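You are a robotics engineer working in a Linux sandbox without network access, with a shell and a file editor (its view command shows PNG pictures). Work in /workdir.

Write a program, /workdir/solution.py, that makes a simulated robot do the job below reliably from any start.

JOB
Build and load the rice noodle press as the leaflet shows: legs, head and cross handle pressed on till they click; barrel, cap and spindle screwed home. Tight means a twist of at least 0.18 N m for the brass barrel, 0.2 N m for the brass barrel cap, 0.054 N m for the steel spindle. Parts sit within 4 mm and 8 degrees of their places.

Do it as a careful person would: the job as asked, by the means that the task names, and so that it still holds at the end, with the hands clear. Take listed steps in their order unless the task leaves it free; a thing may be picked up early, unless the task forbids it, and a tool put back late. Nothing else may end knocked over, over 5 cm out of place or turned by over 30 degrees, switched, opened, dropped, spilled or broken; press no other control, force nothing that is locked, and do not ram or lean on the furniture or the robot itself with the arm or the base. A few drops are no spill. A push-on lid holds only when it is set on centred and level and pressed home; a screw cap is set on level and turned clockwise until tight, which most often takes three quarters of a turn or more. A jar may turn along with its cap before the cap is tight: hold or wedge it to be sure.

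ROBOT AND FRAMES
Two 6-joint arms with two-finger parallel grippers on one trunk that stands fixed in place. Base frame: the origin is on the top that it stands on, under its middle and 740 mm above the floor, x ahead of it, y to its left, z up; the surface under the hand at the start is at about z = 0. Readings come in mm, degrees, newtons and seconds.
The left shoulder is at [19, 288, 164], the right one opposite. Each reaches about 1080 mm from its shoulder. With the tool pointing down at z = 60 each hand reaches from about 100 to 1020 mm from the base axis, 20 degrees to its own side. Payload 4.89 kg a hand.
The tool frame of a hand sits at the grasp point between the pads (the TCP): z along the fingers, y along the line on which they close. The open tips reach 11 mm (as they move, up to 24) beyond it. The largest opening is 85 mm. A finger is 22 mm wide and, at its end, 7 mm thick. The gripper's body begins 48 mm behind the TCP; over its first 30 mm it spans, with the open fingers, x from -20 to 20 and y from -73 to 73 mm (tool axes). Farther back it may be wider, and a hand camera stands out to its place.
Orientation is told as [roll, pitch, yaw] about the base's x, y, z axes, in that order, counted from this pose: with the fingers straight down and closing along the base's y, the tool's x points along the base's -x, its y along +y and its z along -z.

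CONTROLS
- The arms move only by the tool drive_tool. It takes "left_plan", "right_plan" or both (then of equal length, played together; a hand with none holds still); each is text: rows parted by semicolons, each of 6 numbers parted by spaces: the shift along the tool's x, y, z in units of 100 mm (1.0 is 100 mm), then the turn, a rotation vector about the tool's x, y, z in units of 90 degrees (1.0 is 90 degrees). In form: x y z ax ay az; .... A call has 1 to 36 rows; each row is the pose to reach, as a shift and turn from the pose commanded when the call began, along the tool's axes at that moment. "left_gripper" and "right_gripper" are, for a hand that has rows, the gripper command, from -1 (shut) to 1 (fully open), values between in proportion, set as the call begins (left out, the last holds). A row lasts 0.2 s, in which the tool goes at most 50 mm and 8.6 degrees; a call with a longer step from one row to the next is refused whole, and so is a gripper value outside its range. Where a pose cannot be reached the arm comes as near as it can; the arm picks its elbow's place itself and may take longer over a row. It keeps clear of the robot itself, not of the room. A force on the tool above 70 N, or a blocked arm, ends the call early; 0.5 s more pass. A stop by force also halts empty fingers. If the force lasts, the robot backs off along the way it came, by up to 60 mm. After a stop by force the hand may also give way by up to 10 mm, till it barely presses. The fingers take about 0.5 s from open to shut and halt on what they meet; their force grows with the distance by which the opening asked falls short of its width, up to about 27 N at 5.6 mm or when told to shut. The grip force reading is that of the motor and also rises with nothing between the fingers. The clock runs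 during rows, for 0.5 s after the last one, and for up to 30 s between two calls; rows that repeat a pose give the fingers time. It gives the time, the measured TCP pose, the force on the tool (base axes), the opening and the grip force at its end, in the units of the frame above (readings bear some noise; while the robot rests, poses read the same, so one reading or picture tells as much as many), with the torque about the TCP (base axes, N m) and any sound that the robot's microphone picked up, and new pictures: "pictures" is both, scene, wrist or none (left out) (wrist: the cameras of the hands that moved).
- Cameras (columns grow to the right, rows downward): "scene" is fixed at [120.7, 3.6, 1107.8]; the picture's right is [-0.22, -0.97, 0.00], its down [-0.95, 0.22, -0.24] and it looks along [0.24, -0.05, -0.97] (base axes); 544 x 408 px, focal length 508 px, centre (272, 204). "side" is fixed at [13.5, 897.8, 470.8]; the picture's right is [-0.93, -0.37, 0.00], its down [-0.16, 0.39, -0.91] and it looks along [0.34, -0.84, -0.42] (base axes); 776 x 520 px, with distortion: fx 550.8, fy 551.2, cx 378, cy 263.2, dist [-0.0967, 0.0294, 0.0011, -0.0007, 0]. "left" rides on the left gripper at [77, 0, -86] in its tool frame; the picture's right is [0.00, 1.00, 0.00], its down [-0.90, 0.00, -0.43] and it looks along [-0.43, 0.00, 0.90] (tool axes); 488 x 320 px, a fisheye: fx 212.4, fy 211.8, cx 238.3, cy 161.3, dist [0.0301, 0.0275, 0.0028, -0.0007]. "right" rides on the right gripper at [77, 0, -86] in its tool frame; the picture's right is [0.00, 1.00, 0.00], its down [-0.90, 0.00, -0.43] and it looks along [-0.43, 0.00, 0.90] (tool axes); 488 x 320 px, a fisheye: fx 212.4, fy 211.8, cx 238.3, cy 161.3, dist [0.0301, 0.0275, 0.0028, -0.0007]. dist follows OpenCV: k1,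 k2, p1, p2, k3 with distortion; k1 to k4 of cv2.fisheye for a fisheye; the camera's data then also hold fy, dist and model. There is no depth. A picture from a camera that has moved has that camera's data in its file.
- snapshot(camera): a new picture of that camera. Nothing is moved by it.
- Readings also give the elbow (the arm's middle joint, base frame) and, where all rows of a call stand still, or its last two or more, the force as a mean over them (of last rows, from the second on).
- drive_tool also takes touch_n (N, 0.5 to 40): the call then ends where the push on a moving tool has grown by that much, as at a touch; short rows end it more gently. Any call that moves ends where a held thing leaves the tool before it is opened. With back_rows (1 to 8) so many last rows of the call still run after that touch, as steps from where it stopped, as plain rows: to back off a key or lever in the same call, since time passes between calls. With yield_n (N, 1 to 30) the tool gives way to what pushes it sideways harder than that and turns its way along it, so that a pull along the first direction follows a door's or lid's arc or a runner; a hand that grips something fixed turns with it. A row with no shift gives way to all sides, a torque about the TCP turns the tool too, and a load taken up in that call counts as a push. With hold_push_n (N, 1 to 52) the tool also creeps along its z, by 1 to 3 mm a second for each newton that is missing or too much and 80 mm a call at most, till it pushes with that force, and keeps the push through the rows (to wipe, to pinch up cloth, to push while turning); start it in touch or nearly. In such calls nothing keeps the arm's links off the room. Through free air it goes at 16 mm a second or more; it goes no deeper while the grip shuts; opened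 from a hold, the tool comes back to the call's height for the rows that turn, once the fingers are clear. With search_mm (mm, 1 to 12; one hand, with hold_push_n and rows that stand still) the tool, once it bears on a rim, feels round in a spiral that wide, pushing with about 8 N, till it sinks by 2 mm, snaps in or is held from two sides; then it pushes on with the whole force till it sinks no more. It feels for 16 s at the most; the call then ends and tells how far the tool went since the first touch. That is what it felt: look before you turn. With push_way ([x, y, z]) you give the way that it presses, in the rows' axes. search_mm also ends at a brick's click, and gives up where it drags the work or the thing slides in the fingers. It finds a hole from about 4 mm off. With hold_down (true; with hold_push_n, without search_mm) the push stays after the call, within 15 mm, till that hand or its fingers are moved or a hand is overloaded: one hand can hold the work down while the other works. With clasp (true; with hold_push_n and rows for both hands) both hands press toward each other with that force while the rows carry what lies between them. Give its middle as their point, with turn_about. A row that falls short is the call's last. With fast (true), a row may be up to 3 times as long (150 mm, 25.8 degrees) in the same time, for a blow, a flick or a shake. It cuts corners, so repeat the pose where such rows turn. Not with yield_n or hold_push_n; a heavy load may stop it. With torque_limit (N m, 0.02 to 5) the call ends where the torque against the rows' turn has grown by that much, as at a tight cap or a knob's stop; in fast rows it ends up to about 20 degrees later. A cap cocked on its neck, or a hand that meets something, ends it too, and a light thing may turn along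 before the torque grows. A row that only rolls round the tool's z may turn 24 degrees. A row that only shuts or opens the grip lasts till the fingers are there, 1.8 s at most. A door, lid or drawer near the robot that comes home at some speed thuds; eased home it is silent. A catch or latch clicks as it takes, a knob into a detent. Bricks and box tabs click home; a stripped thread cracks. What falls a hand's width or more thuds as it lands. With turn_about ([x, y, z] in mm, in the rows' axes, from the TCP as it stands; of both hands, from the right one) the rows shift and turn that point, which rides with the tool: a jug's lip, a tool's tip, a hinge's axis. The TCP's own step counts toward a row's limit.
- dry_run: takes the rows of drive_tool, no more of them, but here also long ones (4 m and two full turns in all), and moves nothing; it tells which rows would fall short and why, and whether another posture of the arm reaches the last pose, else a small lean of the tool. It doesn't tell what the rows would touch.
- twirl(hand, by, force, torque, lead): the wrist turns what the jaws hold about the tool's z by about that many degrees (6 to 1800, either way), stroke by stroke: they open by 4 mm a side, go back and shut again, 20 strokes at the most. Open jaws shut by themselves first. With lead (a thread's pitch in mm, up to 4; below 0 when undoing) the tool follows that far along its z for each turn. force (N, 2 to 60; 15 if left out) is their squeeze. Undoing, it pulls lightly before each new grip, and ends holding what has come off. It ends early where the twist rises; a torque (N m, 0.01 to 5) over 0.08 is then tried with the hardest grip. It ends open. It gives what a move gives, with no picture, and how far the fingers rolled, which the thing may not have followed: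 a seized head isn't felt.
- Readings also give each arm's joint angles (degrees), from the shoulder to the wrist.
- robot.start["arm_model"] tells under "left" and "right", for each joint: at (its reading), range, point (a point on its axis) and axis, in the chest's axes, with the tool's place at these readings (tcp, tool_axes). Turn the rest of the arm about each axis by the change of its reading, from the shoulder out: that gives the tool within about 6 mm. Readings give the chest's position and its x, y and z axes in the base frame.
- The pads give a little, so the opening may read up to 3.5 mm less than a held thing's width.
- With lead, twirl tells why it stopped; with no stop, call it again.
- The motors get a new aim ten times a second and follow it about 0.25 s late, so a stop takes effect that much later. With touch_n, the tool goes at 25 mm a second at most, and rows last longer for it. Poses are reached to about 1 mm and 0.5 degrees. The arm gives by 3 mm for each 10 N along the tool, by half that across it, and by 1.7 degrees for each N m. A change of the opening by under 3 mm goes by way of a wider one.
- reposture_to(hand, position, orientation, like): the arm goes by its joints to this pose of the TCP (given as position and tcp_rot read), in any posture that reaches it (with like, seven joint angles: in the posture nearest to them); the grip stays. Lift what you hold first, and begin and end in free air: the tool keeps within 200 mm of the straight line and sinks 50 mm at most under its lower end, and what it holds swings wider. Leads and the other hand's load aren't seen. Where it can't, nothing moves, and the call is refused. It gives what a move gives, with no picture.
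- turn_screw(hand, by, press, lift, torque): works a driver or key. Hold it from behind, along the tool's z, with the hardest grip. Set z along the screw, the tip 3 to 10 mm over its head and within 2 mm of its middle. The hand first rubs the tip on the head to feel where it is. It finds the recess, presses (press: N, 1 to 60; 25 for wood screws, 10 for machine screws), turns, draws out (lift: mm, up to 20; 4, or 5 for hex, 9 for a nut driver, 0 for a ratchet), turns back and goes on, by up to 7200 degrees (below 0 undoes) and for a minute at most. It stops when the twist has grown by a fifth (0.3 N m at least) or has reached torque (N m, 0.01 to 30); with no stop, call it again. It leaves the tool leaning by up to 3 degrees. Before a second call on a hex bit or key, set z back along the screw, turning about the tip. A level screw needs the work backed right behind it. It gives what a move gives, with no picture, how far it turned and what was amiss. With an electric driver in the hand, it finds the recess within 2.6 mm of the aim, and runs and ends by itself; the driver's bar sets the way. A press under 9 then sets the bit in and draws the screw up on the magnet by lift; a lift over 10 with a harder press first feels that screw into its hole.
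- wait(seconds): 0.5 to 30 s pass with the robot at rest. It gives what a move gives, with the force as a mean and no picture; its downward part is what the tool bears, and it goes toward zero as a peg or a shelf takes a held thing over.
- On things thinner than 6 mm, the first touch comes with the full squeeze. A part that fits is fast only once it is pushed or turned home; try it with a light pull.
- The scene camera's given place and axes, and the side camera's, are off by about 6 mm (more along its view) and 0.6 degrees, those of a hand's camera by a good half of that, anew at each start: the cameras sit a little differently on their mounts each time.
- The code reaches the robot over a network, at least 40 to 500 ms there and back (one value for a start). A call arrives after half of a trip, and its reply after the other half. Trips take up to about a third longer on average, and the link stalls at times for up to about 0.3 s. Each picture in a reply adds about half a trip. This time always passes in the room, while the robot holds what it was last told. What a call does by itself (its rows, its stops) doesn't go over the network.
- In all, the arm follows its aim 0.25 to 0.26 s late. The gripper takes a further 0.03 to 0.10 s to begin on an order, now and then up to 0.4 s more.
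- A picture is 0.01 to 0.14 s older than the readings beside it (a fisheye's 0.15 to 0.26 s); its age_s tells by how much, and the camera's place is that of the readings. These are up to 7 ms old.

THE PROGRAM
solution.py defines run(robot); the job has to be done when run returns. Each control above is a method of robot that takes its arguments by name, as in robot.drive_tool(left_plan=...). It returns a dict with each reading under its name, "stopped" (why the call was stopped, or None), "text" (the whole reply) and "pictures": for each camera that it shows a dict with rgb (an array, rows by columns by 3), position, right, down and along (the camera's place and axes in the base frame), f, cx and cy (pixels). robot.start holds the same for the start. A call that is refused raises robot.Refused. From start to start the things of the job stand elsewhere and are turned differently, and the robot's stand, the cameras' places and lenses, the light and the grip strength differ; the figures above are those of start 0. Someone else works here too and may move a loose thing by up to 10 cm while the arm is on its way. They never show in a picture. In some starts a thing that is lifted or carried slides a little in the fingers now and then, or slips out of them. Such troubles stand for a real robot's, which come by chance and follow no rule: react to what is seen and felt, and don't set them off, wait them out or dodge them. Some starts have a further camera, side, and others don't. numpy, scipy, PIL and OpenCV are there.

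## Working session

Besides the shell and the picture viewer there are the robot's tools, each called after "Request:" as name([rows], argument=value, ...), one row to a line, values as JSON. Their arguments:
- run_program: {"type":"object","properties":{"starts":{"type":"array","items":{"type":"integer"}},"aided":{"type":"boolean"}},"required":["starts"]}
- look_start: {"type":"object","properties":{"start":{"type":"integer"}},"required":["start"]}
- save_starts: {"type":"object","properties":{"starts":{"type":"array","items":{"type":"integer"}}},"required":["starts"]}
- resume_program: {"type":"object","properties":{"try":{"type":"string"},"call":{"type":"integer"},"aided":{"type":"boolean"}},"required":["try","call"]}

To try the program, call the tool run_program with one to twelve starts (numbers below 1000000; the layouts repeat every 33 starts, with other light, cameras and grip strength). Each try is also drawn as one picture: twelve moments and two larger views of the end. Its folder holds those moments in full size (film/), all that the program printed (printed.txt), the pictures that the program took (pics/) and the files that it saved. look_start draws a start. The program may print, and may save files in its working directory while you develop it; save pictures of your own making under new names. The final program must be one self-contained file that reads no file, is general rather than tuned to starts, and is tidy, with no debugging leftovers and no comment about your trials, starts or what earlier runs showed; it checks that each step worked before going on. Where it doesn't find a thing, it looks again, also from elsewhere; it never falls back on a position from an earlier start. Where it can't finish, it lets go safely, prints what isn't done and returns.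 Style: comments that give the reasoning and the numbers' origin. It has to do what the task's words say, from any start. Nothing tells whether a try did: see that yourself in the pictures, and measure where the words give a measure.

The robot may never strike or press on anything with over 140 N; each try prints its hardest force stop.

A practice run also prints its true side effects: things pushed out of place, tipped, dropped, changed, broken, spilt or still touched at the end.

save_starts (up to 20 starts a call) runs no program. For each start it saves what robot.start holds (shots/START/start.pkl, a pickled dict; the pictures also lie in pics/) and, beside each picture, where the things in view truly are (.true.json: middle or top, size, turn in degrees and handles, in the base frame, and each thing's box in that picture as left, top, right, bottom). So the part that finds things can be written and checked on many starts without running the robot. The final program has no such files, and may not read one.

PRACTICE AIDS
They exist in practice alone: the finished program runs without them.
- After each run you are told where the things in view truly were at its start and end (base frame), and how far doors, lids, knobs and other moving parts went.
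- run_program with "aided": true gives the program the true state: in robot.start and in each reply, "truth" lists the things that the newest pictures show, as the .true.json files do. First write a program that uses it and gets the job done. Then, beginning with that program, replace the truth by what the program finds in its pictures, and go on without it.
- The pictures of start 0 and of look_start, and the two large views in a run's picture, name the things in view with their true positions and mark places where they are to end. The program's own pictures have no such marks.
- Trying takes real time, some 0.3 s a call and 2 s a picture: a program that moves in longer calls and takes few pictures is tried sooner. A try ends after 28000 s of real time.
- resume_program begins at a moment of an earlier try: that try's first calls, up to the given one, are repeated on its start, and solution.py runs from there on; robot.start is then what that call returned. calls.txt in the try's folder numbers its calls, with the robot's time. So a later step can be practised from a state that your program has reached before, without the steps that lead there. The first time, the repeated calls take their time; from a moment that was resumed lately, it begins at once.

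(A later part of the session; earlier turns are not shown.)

Request:
run_program(starts=[1000,1001,1002,1003,1004,1005,1006,1007,1008,1009,1010,1011])

```text
start 1000: the program ran to its end; ended at 971 s after 482 calls; force stops 0; side effects: none; picture: runs/038_start1000/film.png
truly, at the start (base frame, mm): noodle press base middle [323.0, 17.0, 11.0], turned -100.0 degrees; noodle dish middle [179.0, 275.0, 17.0], turned 170.0 degrees; pierced brass disc middle [238.0, -150.0, 23.0], turned -90.0 degrees; rice dough roll middle [317.0, -178.0, 29.0], turned 63.0 degrees; wooden piston middle [188.0, -251.0, 21.0], turned -38.0 degrees; steel leg middle [421.0, 356.0, 50.0], turned -93.0 degrees; steel leg middle [417.0, 286.0, 50.0], turned -93.0 degrees; steel leg middle [413.0, 216.0, 50.0], turned -93.0 degrees; three-armed press head middle [302.0, 431.0, 24.0], turned 56.0 degrees; brass barrel middle [449.0, -183.0, 46.0], turned 28.0 degrees; brass barrel cap middle [417.0, -337.0, 23.0], turned 91.0 degrees; steel spindle middle [208.0, -395.0, 32.0], turned 169.0 degrees; cross handle middle [323.0, -295.0, 27.0], turned -90.0 degrees; noodle press leaflet middle [645.0, 44.0, 133.0], turned -86.0 degrees; press frame board middle [328.0, 311.0, 12.0], turned -93.0 degrees; press barrel board middle [328.0, -240.0, 17.0], turned -90.0 degrees
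truly, at the end (base frame, mm): noodle press base middle [323.0, 18.0, 11.0], turned -100.0 degrees; noodle dish middle [324.0, 19.0, 19.0], turned -154.0 degrees; pierced brass disc middle [323.0, 18.0, 83.0], turned -91.0 degrees; rice dough roll middle [324.0, 19.0, 103.0], turned 61.0 degrees; wooden piston middle [323.0, 18.0, 133.0], turned -17.0 degrees; steel leg middle [394.0, 6.0, 47.0], turned -109.0 degrees; steel leg middle [276.0, -37.0, 47.0], turned -132.0 degrees; steel leg middle [298.0, 86.0, 47.0], turned -92.0 degrees; three-armed press head middle [317.0, 35.0, 85.0], turned 19.0 degrees; brass barrel middle [323.0, 18.0, 120.0], turned 27.0 degrees; brass barrel cap middle [323.0, 18.0, 156.0], turned 93.0 degrees; steel spindle middle [323.0, 18.0, 179.0], turned 172.0 degrees; cross handle middle [323.0, 18.0, 209.0], turned -101.0 degrees
truly, parts that move: brown carton right wall turns from 90 (shut) to 0 (open) degrees: 2 at the start, 2 to 2 on the way, 2 at the end

start 1001: the program ran to its end; ended at 1080 s after 558 calls; force stops 1, the hardest at 70 N; side effects: none; picture: runs/038_start1001/film.png
truly, at the start (base frame, mm): noodle press base middle [324.0, -144.0, 11.0], turned -87.0 degrees; noodle dish middle [180.0, 48.0, 15.0], turned 21.0 degrees; pierced brass disc middle [238.0, -300.0, 23.0], turned -90.0 degrees; rice dough roll middle [174.0, -406.0, 18.0], turned -85.0 degrees; wooden piston middle [257.0, -513.0, 25.0], turned -126.0 degrees; steel leg middle [416.0, 224.0, 50.0], turned -84.0 degrees; steel leg middle [423.0, 154.0, 50.0], turned -84.0 degrees; steel leg middle [430.0, 85.0, 50.0], turned -84.0 degrees; three-armed press head middle [199.0, 246.0, 25.0], turned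 -28.0 degrees; brass barrel middle [446.0, -371.0, 46.0], turned -146.0 degrees; brass barrel cap middle [155.0, -314.0, 11.0], turned -99.0 degrees; steel spindle middle [449.0, -285.0, 44.0], turned -156.0 degrees; cross handle middle [323.0, -445.0, 27.0], turned -90.0 degrees; noodle press leaflet middle [611.0, -121.0, 133.0], turned -90.0 degrees; press barrel board middle [328.0, -390.0, 17.0], turned -90.0 degrees; press frame board middle [331.0, 165.0, 12.0], turned -84.0 degrees
truly, at the end (base frame, mm): noodle press base middle [324.0, -144.0, 11.0], turned -87.0 degrees; noodle dish middle [324.0, -143.0, 19.0], turned 30.0 degrees; pierced brass disc middle [325.0, -144.0, 83.0], turned -92.0 degrees; rice dough roll middle [326.0, -144.0, 103.0], turned -127.0 degrees; steel leg middle [291.0, -209.0, 47.0], turned -93.0 degrees; steel leg middle [285.0, -84.0, 47.0], turned -101.0 degrees; steel leg middle [396.0, -140.0, 47.0], turned -85.0 degrees; three-armed press head middle [342.0, -144.0, 85.0], turned -87.0 degrees; brass barrel middle [324.0, -144.0, 120.0], turned -145.0 degrees; brass barrel cap middle [324.0, -144.0, 156.0], turned 63.0 degrees; steel spindle middle [324.0, -144.0, 179.0], turned -153.0 degrees; cross handle middle [324.0, -144.0, 209.0], turned -28.0 degrees

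start 1002: the program ran to its end; ended at 994 s after 495 calls; force stops 0; side effects: none; picture: runs/038_start1002/film.png
truly, at the start (base frame, mm): noodle press base middle [300.0, -78.0, 11.0], turned -94.0 degrees; noodle dish middle [280.0, 278.0, 21.0], turned 90.0 degrees; pierced brass disc middle [252.0, -237.0, 23.0], turned -89.0 degrees; rice dough roll middle [337.0, -285.0, 29.0], turned -115.0 degrees; wooden piston middle [219.0, -447.0, 25.0], turned -43.0 degrees; steel leg middle [429.0, 270.0, 50.0], turned -95.0 degrees; steel leg middle [423.0, 200.0, 50.0], turned -95.0 degrees; steel leg middle [417.0, 130.0, 50.0], turned -95.0 degrees; three-armed press head middle [133.0, 205.0, 15.0], turned 91.0 degrees; brass barrel middle [503.0, -340.0, 34.0], turned 66.0 degrees; brass barrel cap middle [156.0, -244.0, 11.0], turned 175.0 degrees; steel spindle middle [341.0, -227.0, 44.0], turned -140.0 degrees; cross handle middle [339.0, -381.0, 27.0], turned -89.0 degrees; noodle press leaflet middle [621.0, -29.0, 133.0], turned -99.0 degrees; press barrel board middle [343.0, -326.0, 17.0], turned -89.0 degrees; press frame board middle [335.0, 228.0, 12.0], turned -95.0 degrees
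truly, at the end (base frame, mm): noodle press base middle [300.0, -78.0, 11.0], turned -94.0 degrees; noodle dish middle [301.0, -77.0, 19.0], turned 85.0 degrees; pierced brass disc middle [300.0, -78.0, 83.0], turned -79.0 degrees; rice dough roll middle [298.0, -77.0, 103.0], turned -106.0 degrees; wooden piston middle [300.0, -78.0, 133.0], turned -32.0 degrees; steel leg middle [259.0, -138.0, 47.0], turned -130.0 degrees; steel leg middle [269.0, -13.0, 47.0], turned -110.0 degrees; steel leg middle [372.0, -84.0, 47.0], turned -92.0 degrees; three-armed press head middle [290.0, -93.0, 85.0], turned 145.0 degrees; brass barrel middle [300.0, -78.0, 120.0], turned 73.0 degrees; brass barrel cap middle [300.0, -78.0, 156.0], turned 157.0 degrees; steel spindle middle [300.0, -78.0, 179.0], turned -130.0 degrees; cross handle middle [300.0, -78.0, 209.0], turned -94.0 degrees

start 1003: the program ran to its end; ended at 1041 s after 479 calls; force stops 0; side effects: none; picture: runs/038_start1003/film.png
truly, at the start (base frame, mm): noodle press base middle [263.0, 94.0, 11.0], turned -89.0 degrees; noodle dish middle [155.0, 272.0, 21.0], turned 27.0 degrees; pierced brass disc middle [188.0, -100.0, 23.0], turned -90.0 degrees; rice dough roll middle [392.0, -296.0, 29.0], turned 162.0 degrees; wooden piston middle [163.0, -191.0, 25.0], turned -5.0 degrees; steel leg middle [361.0, 413.0, 50.0], turned -89.0 degrees; steel leg middle [362.0, 343.0, 50.0], turned -89.0 degrees; steel leg middle [364.0, 273.0, 50.0], turned -89.0 degrees; three-armed press head middle [214.0, 503.0, 24.0], turned -64.0 degrees; brass barrel middle [458.0, -128.0, 25.0], turned 90.0 degrees; brass barrel cap middle [103.0, 82.0, 11.0], turned 91.0 degrees;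 steel spindle middle [119.0, -137.0, 32.0], turned 105.0 degrees; cross handle middle [273.0, -245.0, 27.0], turned -90.0 degrees; noodle press leaflet middle [594.0, 137.0, 133.0], turned -92.0 degrees; press barrel board middle [278.0, -190.0, 17.0], turned -90.0 degrees; press frame board middle [272.0, 361.0, 12.0], turned -89.0 degrees
truly, at the end (base frame, mm): noodle press base middle [263.0, 94.0, 11.0], turned -89.0 degrees; noodle dish middle [262.0, 94.0, 19.0], turned 2.0 degrees; pierced brass disc middle [262.0, 94.0, 83.0], turned -79.0 degrees; rice dough roll middle [260.0, 94.0, 103.0], turned 159.0 degrees; wooden piston middle [263.0, 93.0, 133.0], turned 2.0 degrees; steel leg middle [335.0, 95.0, 47.0], turned -132.0 degrees; steel leg middle [228.0, 31.0, 47.0], turned -129.0 degrees; steel leg middle [226.0, 156.0, 47.0], turned -103.0 degrees; three-armed press head middle [281.0, 94.0, 85.0], turned -90.0 degrees; brass barrel middle [263.0, 94.0, 120.0], turned 108.0 degrees; brass barrel cap middle [263.0, 94.0, 156.0], turned 89.0 degrees; steel spindle middle [263.0, 94.0, 179.0], turned 166.0 degrees; cross handle middle [263.0, 94.0, 209.0], turned -89.0 degrees

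start 1004: the program ran to its end; ended at 927 s after 474 calls; force stops 0; side effects: none; picture: runs/038_start1004/film.png
truly, at the start (base frame, mm): noodle press base middle [282.0, 21.0, 11.0], turned -90.0 degrees; noodle dish middle [313.0, 212.0, 21.0], turned 106.0 degrees; pierced brass disc middle [238.0, -150.0, 23.0], turned -90.0 degrees; rice dough roll middle [165.0, -141.0, 17.0], turned -93.0 degrees; wooden piston middle [211.0, -384.0, 20.0], turned 34.0 degrees; steel leg middle [418.0, 360.0, 50.0], turned -90.0 degrees; steel leg middle [418.0, 290.0, 50.0], turned -90.0 degrees; steel leg middle [418.0, 220.0, 50.0], turned -90.0 degrees; three-armed press head middle [281.0, 379.0, 24.0], turned 37.0 degrees; brass barrel middle [220.0, -277.0, 46.0], turned 99.0 degrees; brass barrel cap middle [439.0, -378.0, 19.0], turned -18.0 degrees; steel spindle middle [384.0, -243.0, 44.0], turned -169.0 degrees; cross handle middle [323.0, -295.0, 27.0], turned -90.0 degrees; noodle press leaflet middle [622.0, -40.0, 133.0], turned -86.0 degrees; press frame board middle [328.0, 310.0, 12.0], turned -90.0 degrees
truly, at the end (base frame, mm): noodle press base middle [282.0, 21.0, 11.0], turned -91.0 degrees; noodle dish middle [281.0, 20.0, 19.0], turned 93.0 degrees; pierced brass disc middle [282.0, 20.0, 83.0], turned -90.0 degrees; rice dough roll middle [281.0, 19.0, 103.0], turned -91.0 degrees; wooden piston middle [281.0, 22.0, 133.0], turned 54.0 degrees; steel leg middle [354.0, 20.0, 47.0], turned -120.0 degrees; steel leg middle [245.0, -41.0, 47.0], turned -130.0 degrees; steel leg middle [247.0, 84.0, 47.0], turned -106.0 degrees; three-armed press head middle [273.0, 36.0, 85.0], turned 29.0 degrees; brass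 barrel middle [282.0, 21.0, 120.0], turned 77.0 degrees; brass barrel cap middle [282.0, 21.0, 156.0], turned 82.0 degrees; steel spindle middle [282.0, 21.0, 179.0], turned -152.0 degrees; cross handle middle [282.0, 21.0, 209.0], turned -89.0 degrees

start 1005: the program ran to its end; ended at 953 s after 481 calls; force stops 0; side effects: none; picture: runs/038_start1005/film.png
truly, at the start (base frame, mm): noodle press base middle [341.0, -86.0, 11.0], turned -87.0 degrees; noodle dish middle [154.0, 188.0, 16.0], turned 46.0 degrees; pierced brass disc middle [238.0, -250.0, 23.0], turned -90.0 degrees; rice dough roll middle [402.0, -490.0, 17.0], turned -179.0 degrees; wooden piston middle [229.0, -354.0, 25.0], turned 101.0 degrees; steel leg middle [400.0, 257.0, 50.0], turned -87.0 degrees; steel leg middle [404.0, 187.0, 50.0], turned -87.0 degrees; steel leg middle [408.0, 117.0, 50.0], turned -87.0 degrees; three-armed press head middle [532.0, 252.0, 12.0], turned -94.0 degrees; brass barrel middle [391.0, -263.0, 46.0], turned -11.0 degrees; brass barrel cap middle [250.0, -513.0, 11.0], turned 85.0 degrees; steel spindle middle [387.0, -424.0, 44.0], turned 79.0 degrees; cross handle middle [323.0, -395.0, 27.0], turned -90.0 degrees; noodle press leaflet middle [644.0, -159.0, 133.0], turned -87.0 degrees; press barrel board middle [328.0, -340.0, 17.0], turned -90.0 degrees; press frame board middle [313.0, 202.0, 12.0], turned -87.0 degrees
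truly, at the end (base frame, mm): noodle press base middle [341.0, -86.0, 11.0], turned -87.0 degrees; noodle dish middle [341.0, -85.0, 19.0], turned 107.0 degrees; pierced brass disc middle [341.0, -87.0, 83.0], turned -91.0 degrees; rice dough roll middle [339.0, -87.0, 103.0], turned 173.0 degrees; wooden piston middle [342.0, -85.0, 133.0], turned 109.0 degrees; steel leg middle [308.0, -150.0, 47.0], turned -118.0 degrees; steel leg middle [302.0, -25.0, 47.0], turned -103.0 degrees; steel leg middle [413.0, -82.0, 47.0], turned -96.0 degrees; three-armed press head middle [359.0, -85.0, 85.0], turned -88.0 degrees; brass barrel middle [341.0, -86.0, 120.0], turned -29.0 degrees; brass barrel cap middle [341.0, -86.0, 156.0], turned 90.0 degrees; steel spindle middle [341.0, -86.0, 179.0], turned 112.0 degrees; cross handle middle [341.0, -86.0, 209.0], turned -147.0 degrees

start 1006: the program ran to its end; ended at 1214 s after 649 calls; force stops 0; side effects: none; picture: runs/038_start1006/film.png
truly, at the start (base frame, mm): noodle press base middle [336.0, -22.0, 11.0], turned -102.0 degrees; noodle dish middle [318.0, 171.0, 21.0], turned -1.0 degrees; pierced brass disc middle [249.0, -211.0, 23.0], turned -89.0 degrees; rice dough roll middle [169.0, -215.0, 17.0], turned 126.0 degrees; wooden piston middle [217.0, -454.0, 13.0], turned 114.0 degrees; steel leg middle [402.0, 322.0, 50.0], turned -86.0 degrees; steel leg middle [407.0, 252.0, 50.0], turned -86.0 degrees; steel leg middle [412.0, 182.0, 50.0], turned -86.0 degrees; three-armed press head middle [218.0, 368.0, 24.0], turned 119.0 degrees; brass barrel middle [500.0, -384.0, 39.0], turned -38.0 degrees; brass barrel cap middle [397.0, -244.0, 23.0], turned -105.0 degrees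; steel spindle middle [416.0, -183.0, 44.0], turned 177.0 degrees; cross handle middle [337.0, -355.0, 27.0], turned -89.0 degrees; noodle press leaflet middle [602.0, -15.0, 133.0], turned -90.0 degrees; press frame board middle [316.0, 266.0, 12.0], turned -86.0 degrees; press barrel board middle [341.0, -300.0, 17.0], turned -89.0 degrees
truly, at the end (base frame, mm): noodle press base middle [335.0, -22.0, 11.0], turned -102.0 degrees; noodle dish middle [334.0, -22.0, 19.0], turned -13.0 degrees; pierced brass disc middle [333.0, -25.0, 38.0], turned 80.0 degrees; rice dough roll middle [334.0, -23.0, 58.0], turned -89.0 degrees; wooden piston middle [331.0, -25.0, 88.0], turned -99.0 degrees; steel leg middle [392.0, -71.0, 24.0], turned 112.0 degrees; steel leg middle [262.0, -46.0, 23.0], turned -144.0 degrees; steel leg middle [349.0, 49.0, 24.0], turned -86.0 degrees; three-armed press head middle [346.0, -14.0, 39.0], turned -54.0 degrees; brass barrel middle [332.0, -25.0, 75.0], turned 144.0 degrees; brass barrel cap middle [332.0, -25.0, 111.0], turned 169.0 degrees; steel spindle middle [416.0, -183.0, 44.0], turned 177.0 degrees; cross handle middle [337.0, -355.0, 27.0], turned -89.0 degrees
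Not done: the cap is nowhere to be seen. Not yet in the press: cap, spindle, handle.

start 1007: the program ran to its end; ended at 1011 s after 495 calls; force stops 0; side effects: none; picture: runs/038_start1007/film.png
truly, at the start (base frame, mm): noodle press base middle [312.0, 13.0, 11.0], turned -84.0 degrees; noodle dish middle [219.0, 255.0, 21.0], turned 153.0 degrees; pierced brass disc middle [214.0, -179.0, 23.0], turned -83.0 degrees; rice dough roll middle [164.0, -20.0, 17.0], turned 172.0 degrees; wooden piston middle [470.0, -333.0, 19.0], turned 124.0 degrees; steel leg middle [446.0, 368.0, 50.0], turned -93.0 degrees; steel leg middle [443.0, 298.0, 50.0], turned -93.0 degrees; steel leg middle [440.0, 228.0, 50.0], turned -93.0 degrees; three-armed press head middle [221.0, 449.0, 24.0], turned 73.0 degrees; brass barrel middle [220.0, -332.0, 46.0], turned 102.0 degrees; brass barrel cap middle [429.0, -181.0, 23.0], turned 2.0 degrees; steel spindle middle [317.0, -231.0, 44.0], turned -169.0 degrees; cross handle middle [316.0, -313.0, 27.0], turned -83.0 degrees; noodle press leaflet middle [632.0, -5.0, 133.0], turned -88.0 degrees; press frame board middle [354.0, 322.0, 12.0], turned -93.0 degrees; press barrel board middle [315.0, -258.0, 17.0], turned -83.0 degrees
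truly, at the end (base frame, mm): noodle press base middle [312.0, 14.0, 11.0], turned -84.0 degrees; noodle dish middle [312.0, 15.0, 19.0], turned -140.0 degrees; pierced brass disc middle [311.0, 15.0, 83.0], turned -89.0 degrees; rice dough roll middle [313.0, 16.0, 103.0], turned 177.0 degrees; wooden piston middle [313.0, 14.0, 133.0], turned 160.0 degrees; steel leg middle [282.0, -52.0, 47.0], turned -142.0 degrees; steel leg middle [270.0, 72.0, 47.0], turned -112.0 degrees; steel leg middle [383.0, 21.0, 47.0], turned -98.0 degrees; three-armed press head middle [301.0, 28.0, 85.0], turned 36.0 degrees; brass barrel middle [312.0, 14.0, 120.0], turned 92.0 degrees; brass barrel cap middle [312.0, 14.0, 156.0], turned -2.0 degrees; steel spindle middle [312.0, 14.0, 179.0], turned -148.0 degrees; cross handle middle [312.0, 14.0, 209.0], turned -90.0 degrees

start 1008: the program ran to its end; ended at 1398 s after 595 calls; force stops 0; side effects: none; picture: runs/038_start1008/film.png
truly, at the start (base frame, mm): noodle press base middle [333.0, 42.0, 11.0], turned -88.0 degrees; noodle dish middle [238.0, 245.0, 21.0], turned 13.0 degrees; pierced brass disc middle [238.0, -150.0, 23.0], turned -90.0 degrees; rice dough roll middle [154.0, 1.0, 17.0], turned 112.0 degrees; wooden piston middle [212.0, -239.0, 25.0], turned 85.0 degrees; steel leg middle [446.0, 373.0, 50.0], turned -89.0 degrees; steel leg middle [447.0, 303.0, 50.0], turned -89.0 degrees; steel leg middle [448.0, 233.0, 50.0], turned -89.0 degrees; three-armed press head middle [272.0, 419.0, 24.0], turned 82.0 degrees; brass barrel middle [401.0, -442.0, 25.0], turned -3.0 degrees; brass barrel cap middle [448.0, -182.0, 23.0], turned -131.0 degrees; steel spindle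 middle [161.0, -190.0, 32.0], turned -17.0 degrees; cross handle middle [323.0, -295.0, 27.0], turned -90.0 degrees; noodle press leaflet middle [650.0, 24.0, 133.0], turned -92.0 degrees; press barrel board middle [328.0, -240.0, 17.0], turned -90.0 degrees; press frame board middle [357.0, 322.0, 12.0], turned -89.0 degrees
truly, at the end (base frame, mm): noodle press base middle [332.0, 42.0, 11.0], turned -89.0 degrees; noodle dish middle [332.0, 41.0, 19.0], turned 1.0 degrees; pierced brass disc middle [332.0, 43.0, 83.0], turned -119.0 degrees; rice dough roll middle [331.0, 40.0, 103.0], turned 114.0 degrees; wooden piston middle [331.0, 43.0, 133.0], turned 90.0 degrees; steel leg middle [404.0, 44.0, 47.0], turned -113.0 degrees; steel leg middle [297.0, -21.0, 47.0], turned -123.0 degrees; steel leg middle [295.0, 104.0, 47.0], turned -103.0 degrees; three-armed press head middle [323.0, 58.0, 85.0], turned 31.0 degrees; brass barrel middle [332.0, 42.0, 120.0], turned -1.0 degrees; brass barrel cap middle [332.0, 42.0, 156.0], turned -137.0 degrees; steel spindle middle [332.0, 42.0, 179.0], turned -30.0 degrees; cross handle middle [332.0, 42.0, 209.0], turned -89.0 degrees

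start 1009: the program ran to its end; ended at 1163 s after 523 calls; force stops 0; side effects: none; picture: runs/038_start1009/film.png
truly, at the start (base frame, mm): noodle press base middle [265.0, 75.0, 11.0], turned -78.0 degrees; noodle dish middle [227.0, 291.0, 21.0], turned -91.0 degrees; pierced brass disc middle [199.0, -92.0, 23.0], turned -91.0 degrees; rice dough roll middle [96.0, -68.0, 17.0], turned -15.0 degrees; wooden piston middle [446.0, -186.0, 13.0], turned 71.0 degrees; steel leg middle [376.0, 429.0, 50.0], turned -91.0 degrees; steel leg middle [374.0, 359.0, 50.0], turned -91.0 degrees; steel leg middle [372.0, 289.0, 50.0], turned -91.0 degrees; three-armed press head middle [286.0, 537.0, 24.0], turned -13.0 degrees; brass barrel middle [259.0, -351.0, 34.0], turned -134.0 degrees; brass barrel cap middle [270.0, -126.0, 23.0], turned 179.0 degrees; steel spindle middle [122.0, -289.0, 32.0], turned 9.0 degrees; cross handle middle [282.0, -238.0, 27.0], turned -91.0 degrees; noodle press leaflet middle [558.0, 147.0, 133.0], turned -88.0 degrees; press barrel board middle [288.0, -183.0, 17.0], turned -91.0 degrees
truly, at the end (base frame, mm): noodle press base middle [264.0, 75.0, 11.0], turned -78.0 degrees; noodle dish middle [263.0, 75.0, 19.0], turned -124.0 degrees; rice dough roll middle [265.0, 74.0, 103.0], turned -117.0 degrees; wooden piston middle [264.0, 75.0, 133.0], turned 83.0 degrees; steel leg middle [241.0, 7.0, 47.0], turned -149.0 degrees; steel leg middle [217.0, 129.0, 47.0], turned -132.0 degrees; steel leg middle [335.0, 89.0, 47.0], turned -108.0 degrees; three-armed press head middle [282.0, 78.0, 85.0], turned -79.0 degrees; brass barrel middle [264.0, 75.0, 120.0], turned -140.0 degrees; brass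 barrel cap middle [264.0, 75.0, 156.0], turned 175.0 degrees; steel spindle middle [264.0, 75.0, 179.0], turned 4.0 degrees; cross handle middle [264.0, 75.0, 209.0], turned -138.0 degrees
truly, parts that move: brown carton right wall turns from 90 (shut) to 0 (open) degrees: 2 at the start, 2 to 2 on the way, 2 at the end

start 1010: the program ran to its end; ended at 2341 s after 562 calls; force stops 0; side effects: none; picture: runs/038_start1010/film.png
truly, at the start (base frame, mm): noodle press base middle [306.0, 35.0, 11.0], turned -85.0 degrees; noodle dish middle [531.0, 394.0, 9.0], turned 169.0 degrees; pierced brass disc middle [256.0, -147.0, 23.0], turned -92.0 degrees; rice dough roll middle [497.0, -257.0, 17.0], turned 24.0 degrees; wooden piston middle [212.0, -361.0, 25.0], turned 118.0 degrees; steel leg middle [437.0, 373.0, 50.0], turned -99.0 degrees; steel leg middle [426.0, 304.0, 50.0], turned -99.0 degrees; steel leg middle [415.0, 235.0, 50.0], turned -99.0 degrees; three-armed press head middle [254.0, 381.0, 24.0], turned -71.0 degrees; brass barrel middle [411.0, -249.0, 46.0], turned 141.0 degrees; brass barrel cap middle [146.0, -126.0, 11.0], turned 113.0 degrees; steel spindle middle [499.0, -372.0, 10.0], turned -133.0 degrees; cross handle middle [335.0, -295.0, 27.0], turned -92.0 degrees; noodle press leaflet middle [620.0, 61.0, 133.0], turned -88.0 degrees; press barrel board middle [342.0, -241.0, 17.0], turned -92.0 degrees; press frame board middle [340.0, 338.0, 12.0], turned -99.0 degrees
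truly, at the end (base frame, mm): noodle press base middle [305.0, 35.0, 11.0], turned -85.0 degrees; noodle dish middle [532.0, 394.0, 9.0], turned 170.0 degrees; pierced brass disc middle [256.0, -147.0, 23.0], turned -92.0 degrees; rice dough roll middle [497.0, -257.0, 17.0], turned 24.0 degrees; wooden piston middle [212.0, -361.0, 25.0], turned 118.0 degrees; steel leg middle [274.0, -30.0, 47.0], turned -145.0 degrees; steel leg middle [264.0, 94.0, 47.0], turned -115.0 degrees; steel leg middle [377.0, 41.0, 47.0], turned -178.0 degrees; three-armed press head middle [255.0, 381.0, 24.0], turned -71.0 degrees; brass barrel middle [411.0, -249.0, 46.0], turned 141.0 degrees; brass barrel cap middle [146.0, -126.0, 11.0], turned 113.0 degrees; steel spindle middle [499.0, -372.0, 10.0], turned -133.0 degrees; cross handle middle [335.0, -295.0, 27.0], turned -92.0 degrees
Not done: the dish could not be picked up. Not yet in the press: dish, head, disc, barrel, dough, piston, cap, spindle, handle.

start 1011: the program ran to its end; ended at 914 s after 463 calls; force stops 0; side effects: none; picture: runs/038_start1011/film.png
truly, at the start (base frame, mm): noodle press base middle [347.0, 27.0, 11.0], turned -99.0 degrees; noodle dish middle [273.0, 211.0, 21.0], turned -86.0 degrees; pierced brass disc middle [234.0, -177.0, 23.0], turned -90.0 degrees; rice dough roll middle [168.0, -337.0, 17.0], turned 31.0 degrees; wooden piston middle [172.0, -256.0, 13.0], turned 145.0 degrees; steel leg middle [431.0, 374.0, 50.0], turned -86.0 degrees; steel leg middle [435.0, 305.0, 50.0], turned -86.0 degrees; steel leg middle [439.0, 235.0, 50.0], turned -86.0 degrees; three-armed press head middle [236.0, 425.0, 24.0], turned 54.0 degrees; brass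 barrel middle [408.0, -249.0, 46.0], turned 13.0 degrees; brass barrel cap middle [324.0, -181.0, 23.0], turned -90.0 degrees; steel spindle middle [483.0, -138.0, 32.0], turned 176.0 degrees; cross handle middle [320.0, -321.0, 27.0], turned -90.0 degrees; noodle press leaflet middle [646.0, 31.0, 133.0], turned -88.0 degrees; press barrel board middle [324.0, -266.0, 17.0], turned -90.0 degrees; press frame board middle [344.0, 319.0, 12.0], turned -86.0 degrees
truly, at the end (base frame, mm): noodle press base middle [347.0, 27.0, 11.0], turned -100.0 degrees; noodle dish middle [347.0, 25.0, 19.0], turned -95.0 degrees; pierced brass disc middle [347.0, 26.0, 83.0], turned -88.0 degrees; rice dough roll middle [347.0, 26.0, 103.0], turned -134.0 degrees; wooden piston middle [348.0, 27.0, 133.0], turned 149.0 degrees; steel leg middle [301.0, -29.0, 47.0], turned -136.0 degrees; steel leg middle [322.0, 94.0, 47.0], turned -101.0 degrees; steel leg middle [418.0, 15.0, 47.0], turned -103.0 degrees; three-armed press head middle [341.0, 44.0, 85.0], turned 20.0 degrees; brass barrel middle [347.0, 27.0, 120.0], turned 15.0 degrees; brass barrel cap middle [347.0, 27.0, 156.0], turned -86.0 degrees; steel spindle middle [347.0, 27.0, 179.0], turned -180.0 degrees; cross handle middle [347.0, 27.0, 209.0], turned -99.0 degrees
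```

```bash
cd /workdir; ls runs/038_start1006 runs/038_start1006/film; ls runs/038_start1006/pics | tr '\n' ' ' | cut -c1-2500; head -c 1500 runs/038_start1006/calls.txt
```

```text
runs/038_start1006:
calls.txt
film
film.png
pics
printed.txt
solution.py

runs/038_start1006/film:
00_0s.png
01_38s.png
02_107s.png
03_152s.png
04_214s.png
05_301s.png
06_418s.png
07_582s.png
08_797s.png
09_932s.png
10_1093s.png
11_1214s.png
000_left.json 000_left.png 000_right.json 000_right.png 000_scene.json 000_scene.png 000_side.json 000_side.png 004_right.json 004_right.png 007_right.json 007_right.png 009_right.json 009_right.png 012_right.json 012_right.png 014_right.json 014_right.png 017_right.json 017_right.png 019_right.json 019_right.png 023_right.json 023_right.png 027_left.json 027_left.png 030_left.json 030_left.png 032_left.json 032_left.png 035_left.json 035_left.png 037_left.json 037_left.png 040_left.json 040_left.png 042_left.json 042_left.png 046_left.json 046_left.png 049_left.json 049_left.png 059_left.json 059_left.png 068_left.json 068_left.png 070_left.json 070_left.png 079_left.json 079_left.png 086_left.json 086_left.png 088_left.json 088_left.png 100_left.json 100_left.png 109_left.json 109_left.png 112_left.json 112_left.png 121_left.json 121_left.png 130_left.json 130_left.png 132_left.json 132_left.png 134_left.json 134_left.png 146_left.json 146_left.png 156_left.json 156_left.png 174_right.json 174_right.png 185_right.json 185_right.png 193_right.json 193_right.png 196_right.json 196_right.png 198_right.json 198_right.png 200_right.json 200_right.png 208_right.json 208_right.png 259_right.json 259_right.png 279_right.json 279_right.png 288_right.json 288_right.png 297_right.json 297_right.png 300_right.json 300_right.png 308_right.json 308_right.png 316_right.json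 316_right.png 318_right.json 318_right.png 324_right.json 324_right.png 326_right.json 326_right.png 328_right.json 328_right.png 331_right.json 331_right.png 338_right.json 338_right.png 345_right.json 345_right.png 347_right.json 347_right.png 355_right.json 355_right.png 370_right.json 370_right.png 372_right.json 372_right.png 374_right.json 374_right.png 383_right.json 383_right.png 400_right.json 400_right.png 402_right.json 402_right.png 404_right.json 404_right.png 414_right.json 414_right.png 430_right.json 430_right.png 432_right.json 432_right.png 434_right.json 434_right.png 445_right.json 445_right.png 459_right.json 459_right.png 461_right.json 461_right.png 464_right.json 464_right.png 474_right.json 474_right.png 490_right.json 490_right.png 493_right.json 493_right.png 495_right.json 495_right.png 503_right.json 503_right.png 587_right.json 587_right.png 589_right.json 589_right.png 592_right.json 592_right.png 594_right.json 594_right.png 596_right.json 596_right.png 598_right.json 598_right.png 600_right.json 600_right.png 602_right.json 602_right.png 604_right.json 604_right.png 
1 5.3 s drive_tool
2 8.0 s drive_tool
3 8.2 s snapshot
4 10.6 s drive_tool
5 10.7 s snapshot
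6 12.9 s drive_tool
7 13.1 s snapshot
8 15.7 s drive_tool
9 15.8 s snapshot
10 18.4 s drive_tool
11 18.5 s snapshot
12 21.1 s drive_tool
13 21.3 s snapshot
14 24.9 s drive_tool
15 25.0 s snapshot
16 30.3 s drive_tool
17 32.6 s drive_tool
18 32.7 s snapshot
19 38.2 s drive_tool
20 42.3 s drive_tool
21 42.4 s snapshot
22 44.8 s drive_tool
23 45.0 s snapshot
24 47.2 s drive_tool
25 47.4 s snapshot
26 49.9 s drive_tool
27 50.1 s snapshot
28 52.7 s drive_tool
29 52.8 s snapshot
30 55.4 s drive_tool
31 55.5 s snapshot
32 59.1 s drive_tool
33 59.3 s snapshot
34 64.5 s drive_tool
35 66.8 s drive_tool
36 67.1 s snapshot
37 101.4 s drive_tool
38 101.7 s snapshot
39 103.5 s drive_tool
40 106.9 s drive_tool
41 107.8 s drive_tool
42 108.8 s drive_tool
43 110.5 s drive_tool
44 112.6 s drive_tool
45 115.1 s drive_tool
46 115.3 s snapshot
47 117.3 s drive_tool
48 119.4 s drive_tool
49 120.3 s drive_tool
50 123.2 s drive_tool
51 124.2 s drive_tool
52 126.7 s drive_tool
53 126.9 s snapshot
54 130.2 s drive_tool
55 130.4 s snapshot
56 132.1 s drive_tool
57 135.6 s drive_tool
58 136.7 s drive_tool
59 138.3 s drive_tool
60 140.4 s drive_tool
61 143.8 s drive_tool
62 143.9 s snapshot
63 146.0 s drive_tool
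64 148.1 s drive_tool
65 150.5 s drive_tool
66 151.6 s drive_tool
67 154.0 s drive_tool
68 154.2 s snapshot
69 158.3 s drive_tool
70 158.5 s snapshot
71 160.1 s drive_tool
72 163.6 s drive_tool
73 164.4 s
```

View /workdir/runs/038_start1006/film.png

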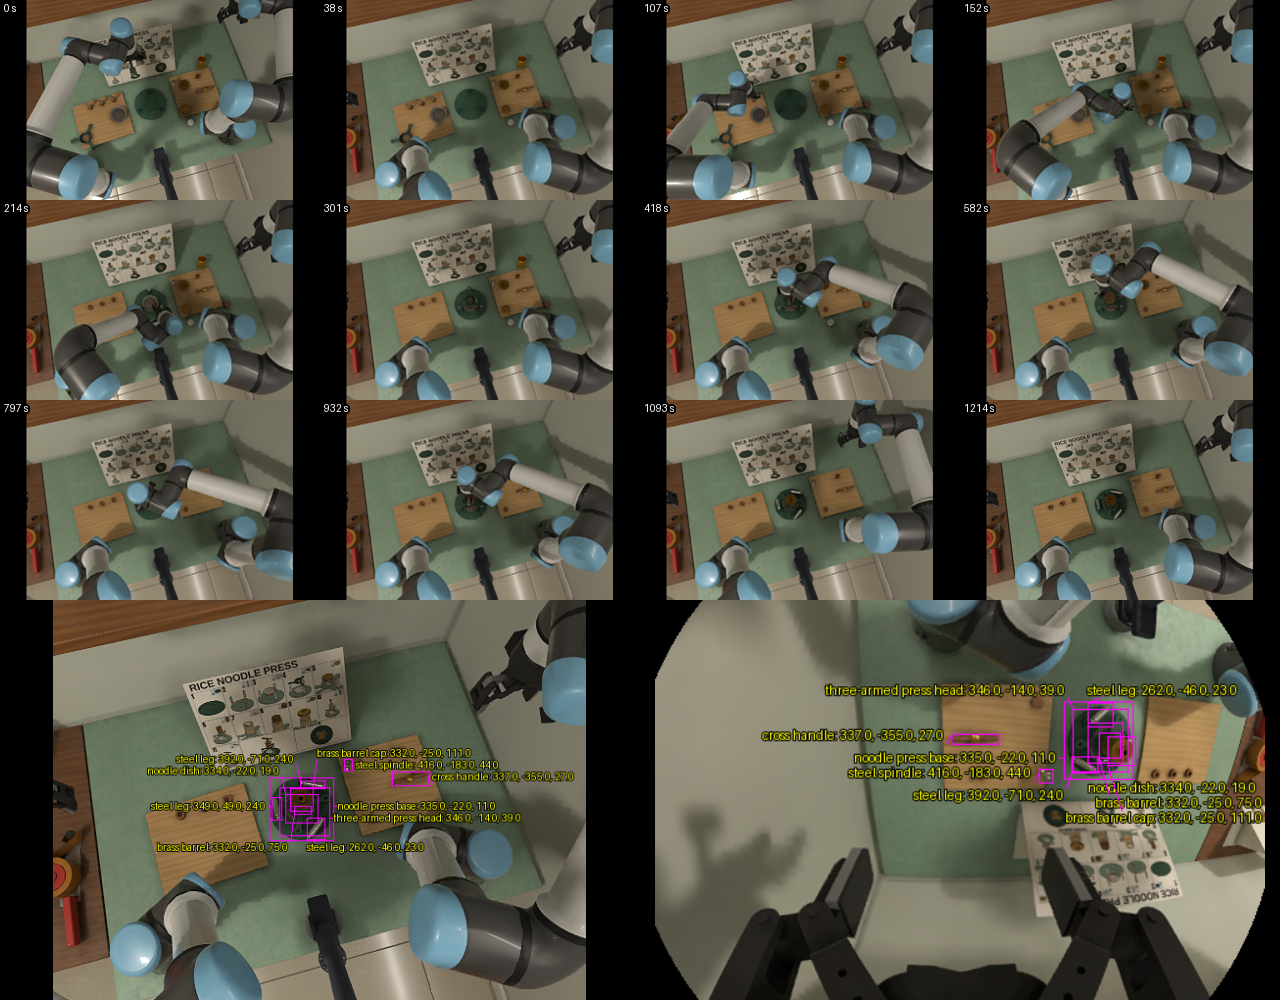

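View /workdir/runs/038_start1010/film.png

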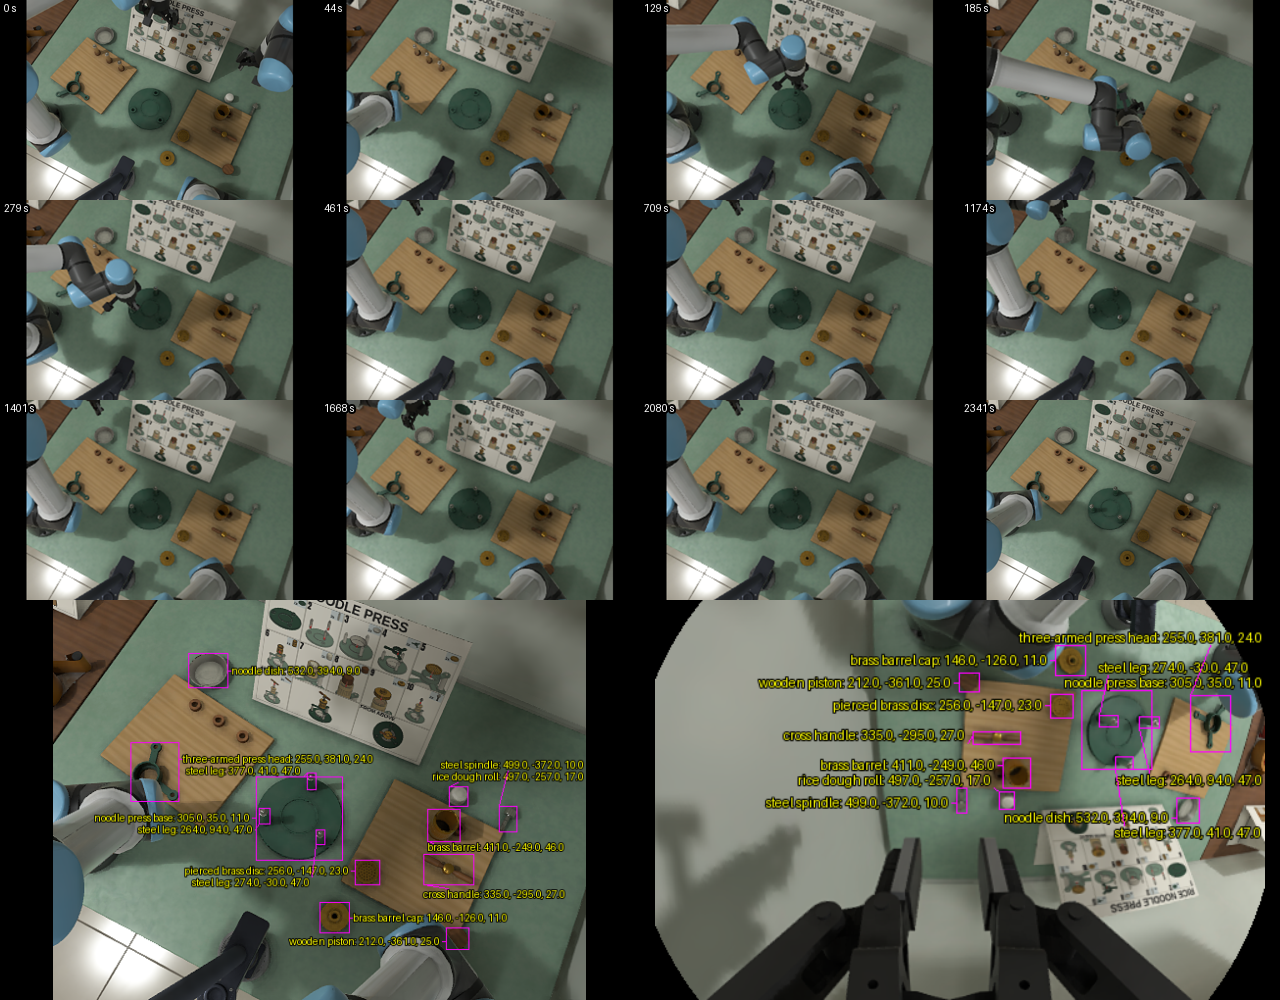

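```bash
cd /workdir && cat dev/mont.py; cat dev/rv.py; awk '{printf "%s:%s%s ", $1,$2,substr($4,1,1)}' runs/038_start1006/calls.txt | cut -d' ' -f150-649 | fold -w 3000 | head -5; ls runs/038_start1006/pics/*.png | xargs -n1 basename | tr '\n' ' ' | cut -c1300-; echo; ls runs/038_start1010/pics/*.png | xargs -n1 basename | sed 's/.png//' | tr '\n' ' ' | cut -c1-1200
```

```text
import sys
from PIL import Image, ImageDraw
def mont(files,out,cols=3,scale=1.0,crop=None):
    ims=[Image.open(f).convert('RGB') for f in files]
    if crop: ims=[i.crop(crop) for i in ims]
    ims=[i.resize((int(i.width*scale),int(i.height*scale)),Image.BICUBIC) for i in ims]
    w=max(i.width for i in ims); h=max(i.height for i in ims)
    rows=(len(ims)+cols-1)//cols
    W=Image.new('RGB',(w*cols,h*rows))
    for k,i in enumerate(ims):
        W.paste(i,((k%cols)*w,(k//cols)*h))
        ImageDraw.Draw(W).text(((k%cols)*w+3,(k//cols)*h+3),files[k].split('/')[-1],fill=(255,255,0))
    W.save(out)
if __name__=='__main__':
    mont(sys.argv[4:],sys.argv[1],int(sys.argv[2]),float(sys.argv[3]))
# load the looks of a run (views.pkl) for offline replays
import sys,glob,pickle,time,os
exec(open('/workdir/dev/ds.py').read().replace("s[123]*","s[123456]*"))
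def records(run):
    out=[]
    with open(glob.glob(f'/workdir/runs/{run}/views.pkl')[0],'rb') as f:
        while True:
            try: out.append(pickle.load(f))
            except EOFError: return out
def view_of(r,cam=None):
    if cam is None: cam=Camera(); cam.error=r['error']; cam.table=r['table']
    v=View(r['pic'],cam,np.zeros((1,4))+[0,0,5000,1]); v.robot_depth=r['depth'].astype(np.float32); v.n=r['n']; v.rec=r; return v
def things_of(r): return {n:Thing(k,p) for n,(k,p) in r['things'].items()}
class FakeRobot:
    def __init__(s,st): s.start=st
def bench_for(run,count=None):
    from truth import start
    R=records(run); b=Job(FakeRobot(start(0))); cams={a.side:a.camera for a in b.arms}
    R0=[r for r in R if not r['things']]
    views=[view_of(r,cams[r['side']]) for r in R0]; b.sweep=lambda *a:views
    b.truth=[t for r in R0 for t in r['truth'] if t['name'] in NAME]
    return b,views,R
def err(th,truth):
    c=[t for t in truth if NAME.get(t['name'])==th.kind]
    if not c: return np.full(3,np.nan)
    cen=lambda t:np.array(t['centre'])-(18*heading(t['yaw']+90) if th.kind=='head' else 0)
    return min((th.centre-cen(t) for t in c),key=np.linalg.norm)
sys.path.insert(0,'/workdir')
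def job_at(run,k=-1):
    "a Job with the things as recorded at look k"
    from truth import start
    R=records(run); r=R[k] if k<0 else next(x for x in R if x['n']==k); b=Job(FakeRobot(start(0))); b.things.update(things_of(r))
    w=open(f'/workdir/runs/{run}/notes.txt').read().split('survey ')[1].split(); b.room.right_edge,b.room.left_edge=float(w[0]),float(w[1])
    return b,r
np.set_printoptions(precision=1,suppress=True,linewidth=170)
150:314.7d 151:316.4d 152:318.7d 153:321.4d 154:321.5s 155:323.6d 156:325.7d 157:326.6d 158:327.5d 159:329.3d 160:330.3d 161:332.8d 162:333.2s 163:337.0d 164:337.2s 165:340.8d 166:341.0s 167:346.9d 168:347.1s 169:348.8d 170:352.2d 171:353.8d 172:355.5d 173:357.6d 174:361.1d 175:361.3s 176:363.4d 177:365.5d 178:366.4d 179:367.2d 180:368.1d 181:369.9d 182:372.6d 183:373.7d 184:375.6d 185:376.9d 186:378.1d 187:379.2d 188:381.7d 189:382.8d 190:385.1d 191:385.9d 192:387.0d 193:389.3d 194:390.4d 195:392.8d 196:393.8d 197:396.1d 198:397.2d 199:399.4d 200:400.5d 201:401.3d 202:402.4d 203:404.7d 204:405.9d 205:408.2d 206:409.1d 207:410.2d 208:412.7d 209:414.2d 210:416.4d 211:417.7d 212:418.8d 213:421.0d 214:422.5d 215:424.8d 216:425.9d 217:427.6d 218:428.9d 219:430.1w 220:431.2w 221:432.3d 222:434.8d 223:435.0s 224:439.2d 225:442.1d 226:444.5d 227:447.4d 228:451.2d 229:454.1d 230:456.1d 231:459.0d 232:463.1d 233:466.0d 234:468.4d 235:471.3d 236:475.2d 237:478.0d 238:481.4d 239:484.2d 240:487.9d 241:488.1s 242:489.6d 243:493.1d 244:493.9d 245:495.2d 246:496.9d 247:499.0d 248:501.9d 249:502.1s 250:504.1d 251:506.2d 252:507.1d 253:507.9d 254:508.9d 255:512.0d 256:513.1d 257:515.6d 258:515.7s 259:520.9d 260:521.0s 261:522.6d 262:526.0d 263:527.1d 264:528.6d 265:530.3d 266:532.4d 267:536.3d 268:536.5s 269:538.6d 270:540.7d 271:542.2d 272:545.9d 273:547.0d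 274:549.5d 275:549.7s 276:554.2d 277:554.3s 278:558.4d 279:561.0d 280:563.2d 281:565.9d 282:568.6d 283:568.7s 284:573.2d 285:573.4s 286:578.0d 287:578.2s 288:582.1d 289:582.4s 290:584.2d 291:587.6d 292:589.2d 293:590.9d 294:593.0d 295:595.1d 296:595.3s 297:597.4d 298:599.5d 299:601.4d 300:604.5d 301:605.5d 302:608.0d 303:608.2s 304:611.6d 305:611.8s 306:613.6d 307:617.0d 308:618.6d 309:620.3d 310:622.4d 311:625.8d 312:626.0s 313:628.1d 314:630.2d 315:632.2d 316:634.8d 317:636.7d 318:638.7d 319:640.4d 320:641.5d 321:642.3d 322:643.2d 323:644.3d 324:646.2d 325:648.6d 326:648.8s 327:652.2d 328:652.4s 329:657.1d 330:657.2s 331:659.0d 332:662.5d 333:663.5d 334:664.4d 335:666.0d 336:667.6d 337:669.7d 338:671.8d 339:672.0s 340:674.1d 341:676.2d 342:677.2d 343:678.1d 344:679.0d 345:680.9d 346:683.5d 347:685.1d 348:686.8d 349:687.9d 350:689.0d 351:689.9d 352:690.9d 353:692.8d 354:695.3d 355:695.4s 356:698.8d 357:698.9s 358:703.3d 359:703.4s 360:705.2d 361:708.6d 362:709.7d 363:710.5d 364:712.1d 365:713.8d 366:715.9d 367:718.0d 368:718.1s 369:720.2d 370:722.3d 371:723.4d 372:724.2d 373:725.1d 374:726.9d 375:729.6d 376:730.8d 377:732.4d 378:733.5d 379:734.6d 380:735.5d 381:736.5d 382:738.4d 383:740.9d 384:741.1s 385:745.2d 386:745.4s 387:751.0d 388:751.1s 389:753.0d 390:756.4d 391:757.5d 392:758.4d 393:759.2d 394:760.8d 395:762.5d 396:764.5d 397:766.7d 398:766.8s 399:769.0d 400:771.1d 401:772.0d 402:773.6d 403:776.4d 404:777.9d 405:779.6d 406:780.9d 407:782.0d 408:783.0d 409:784.1d 410:786.0d 411:788.5d 412:788.7s 413:792.2d 414:792.4s 415:796.9d 416:797.1s 417:799.0d 418:802.5d 419:803.9d 420:804.7d 421:805.6d 422:807.
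2d 423:808.9d 424:811.0d 425:813.1d 426:813.2s 427:815.2d 428:817.3d 429:818.4d 430:819.2d 431:820.1d 432:821.8d 433:824.5d 434:826.0d 435:827.7d 436:829.2d 437:830.1d 438:831.0d 439:832.0d 440:833.5d 441:836.0d 442:836.2s 443:839.5d 444:839.7s 445:844.1d 446:844.3s 447:846.0d 448:849.5d 449:850.6d 450:852.3d 451:854.0d 452:856.1d 453:858.2d 454:858.4s 455:860.6d 456:862.7d 457:863.8d 458:864.6d 459:865.5d 460:867.3d 461:870.0d 462:871.6d 463:873.2d 464:874.3d 465:875.2d 466:876.0d 467:877.3d 468:879.6d 469:881.6d 470:883.9d 471:885.0d 472:886.1d 473:888.4d 474:889.9d 475:892.1d 476:893.0d 477:894.1d 478:896.4d 479:898.3d 480:900.6d 481:901.4d 482:902.3d 483:903.2d 484:904.3d 485:906.7d 486:908.7d 487:911.1d 488:912.4d 489:913.3d 490:914.2d 491:915.7d 492:917.9d 493:919.4d 494:921.7d 495:922.7d 496:923.6d 497:924.5d 498:925.6d 499:927.9d 500:929.4d 501:931.6d 502:932.5d 503:933.6d 504:935.0d 505:936.1d 506:937.3d 507:938.2d 508:939.8d 509:941.1d 510:942.9d 511:944.2d 512:945.2d 513:946.9d 514:948.1w 515:949.2w 516:950.3d 517:952.0d 518:952.8d 519:953.7d 520:954.6d 521:955.7d 522:958.0d 523:959.1w 524:960.3w 525:961.4d 526:963.6d 527:964.8d 528:965.8d 529:968.2d 530:969.3d 531:971.5d 532:972.4d 533:973.5d 534:974.5d 535:977.0d 536:977.2s 537:980.6d 538:980.7s 539:986.0d 540:986.1s 541:991.0d 542:991.1s 543:995.6d 544:995.8s 545:998.1d 546:998.2s 547:1001.7d 548:1001.9s 549:1007.7d 550:1007.9s 551:1011.5d 552:1011.7s 553:1017.2d 554:1017.3s 555:1019.7d 556:1019.9s 557:1022.0d 558:1022.2s 559:1024.8d 560:1025.0s 561:1027.6d 562:1027.7s 563:1030.3d 564:1030.5s 565:1035.4d 566:1039.4d 567:1039.5s 568:1041.9d 569:1042.1s 570:1044.3d 571:1044.5s 572:1047.1d 573:1047.3s 574:1049.8d 575:1050.0s 576:1052.6d 577:1052.7s 578:1056.3d 579:1056.5s 580:1062.3d 581:1064.5d 582:1064.7s 583:1075.2d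 584:1075.3s 585:1080.5d 586:1080.7s 587:1088.5d 588:1092.9d 589:1093.1s 590:1095.5d 591:1095.7s 592:1097.9d 593:1098.0s 594:1100.6d 595:1100.8s 596:1103.3d 597:1103.5s 598:1106.1d 599:1106.3s 600:1109.9d 601:1110.0s 602:1115.3d 603:1117.6d 604:1117.8s 605:1123.0d 606:1126.9d 607:1127.0s 608:1129.4d 609:1129.6s 610:1131.8d 611:1132.0s 612:1134.5d 613:1134.7s 614:1137.3d 615:1137.5s 616:1140.0d 617:1140.2s 618:1143.8d 619:1144.0s 620:1149.3d 621:1151.6d 622:1151.8s 623:1164.0d 624:1168.0d 625:1168.2s 626:1170.6d 627:1170.7s 628:1172.9d 629:1173.1s 630:1175.6d 631:1175.8s 632:1178.4d 633:1178.5s 634:1181.2d 635:1181.3s 636:1186.2d 637:1190.3d 638:1190.4s 639:1192.8d 640:1193.0s 641:1195.2d 642:1195.4s 643:1198.0d 644:1198.2s 645:1200.7d 646:1200.9s 647:1203.5d 648:1203.7s 649:1213.7d
png 622_left.png 624_left.png 626_left.png 628_left.png 630_left.png 632_left.png 635_left.png 637_left.png 639_left.png 643_right.png 645_right.png 647_right.png 649_right.png 651_right.png 653_right.png 655_right.png 658_right.png 661_left.png 663_left.png 665_left.png 667_left.png 669_left.png 671_left.png 673_left.png 677_left.png 680_right.png 682_right.png 684_right.png 686_right.png 688_right.png 690_right.png 693_left.png 695_left.png 697_left.png 699_left.png 701_left.png 703_left.png 

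000_left 000_right 000_scene 000_side 004_right 006_right 009_right 011_right 014_right 016_right 019_right 023_right 027_left 030_left 032_left 035_left 037_left 040_left 042_left 047_left 050_left 059_left 067_left 070_left 077_left 080_left 082_left 085_left 087_left 089_left 092_left 094_left 096_left 100_right 110_right 119_right 123_left 131_left 141_left 143_left 151_left 153_left 161_left 163_left 173_left 175_left 178_left 180_left 187_left 189_left 192_left 194_left 201_left 203_left 205_left 208_left 215_left 217_left 219_left 222_left 229_left 231_left 233_left 235_left 242_left 244_left 246_left 248_left 255_left 257_left 259_left 261_left 268_left 270_left 272_left 274_left 281_left 283_left 285_left 287_left 294_left 296_left 298_left 300_left 307_left 309_left 311_left 313_left 320_left 322_left 324_left 326_left 333_left 335_left 337_left 339_left 346_left 348_left 350_left 352_left 359_left 361_left 363_left 365_left 372_left 374_left 376_left 378_left 385_left 387_left 389_left 391_left 397_left 399_left 401_left 403_left 410_left 412_left 414_left 416_left 423_left 425_left 427_left 429_left 435_left 437_left 439_left 441_left 448_left 450_left 452_left 454_left
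```

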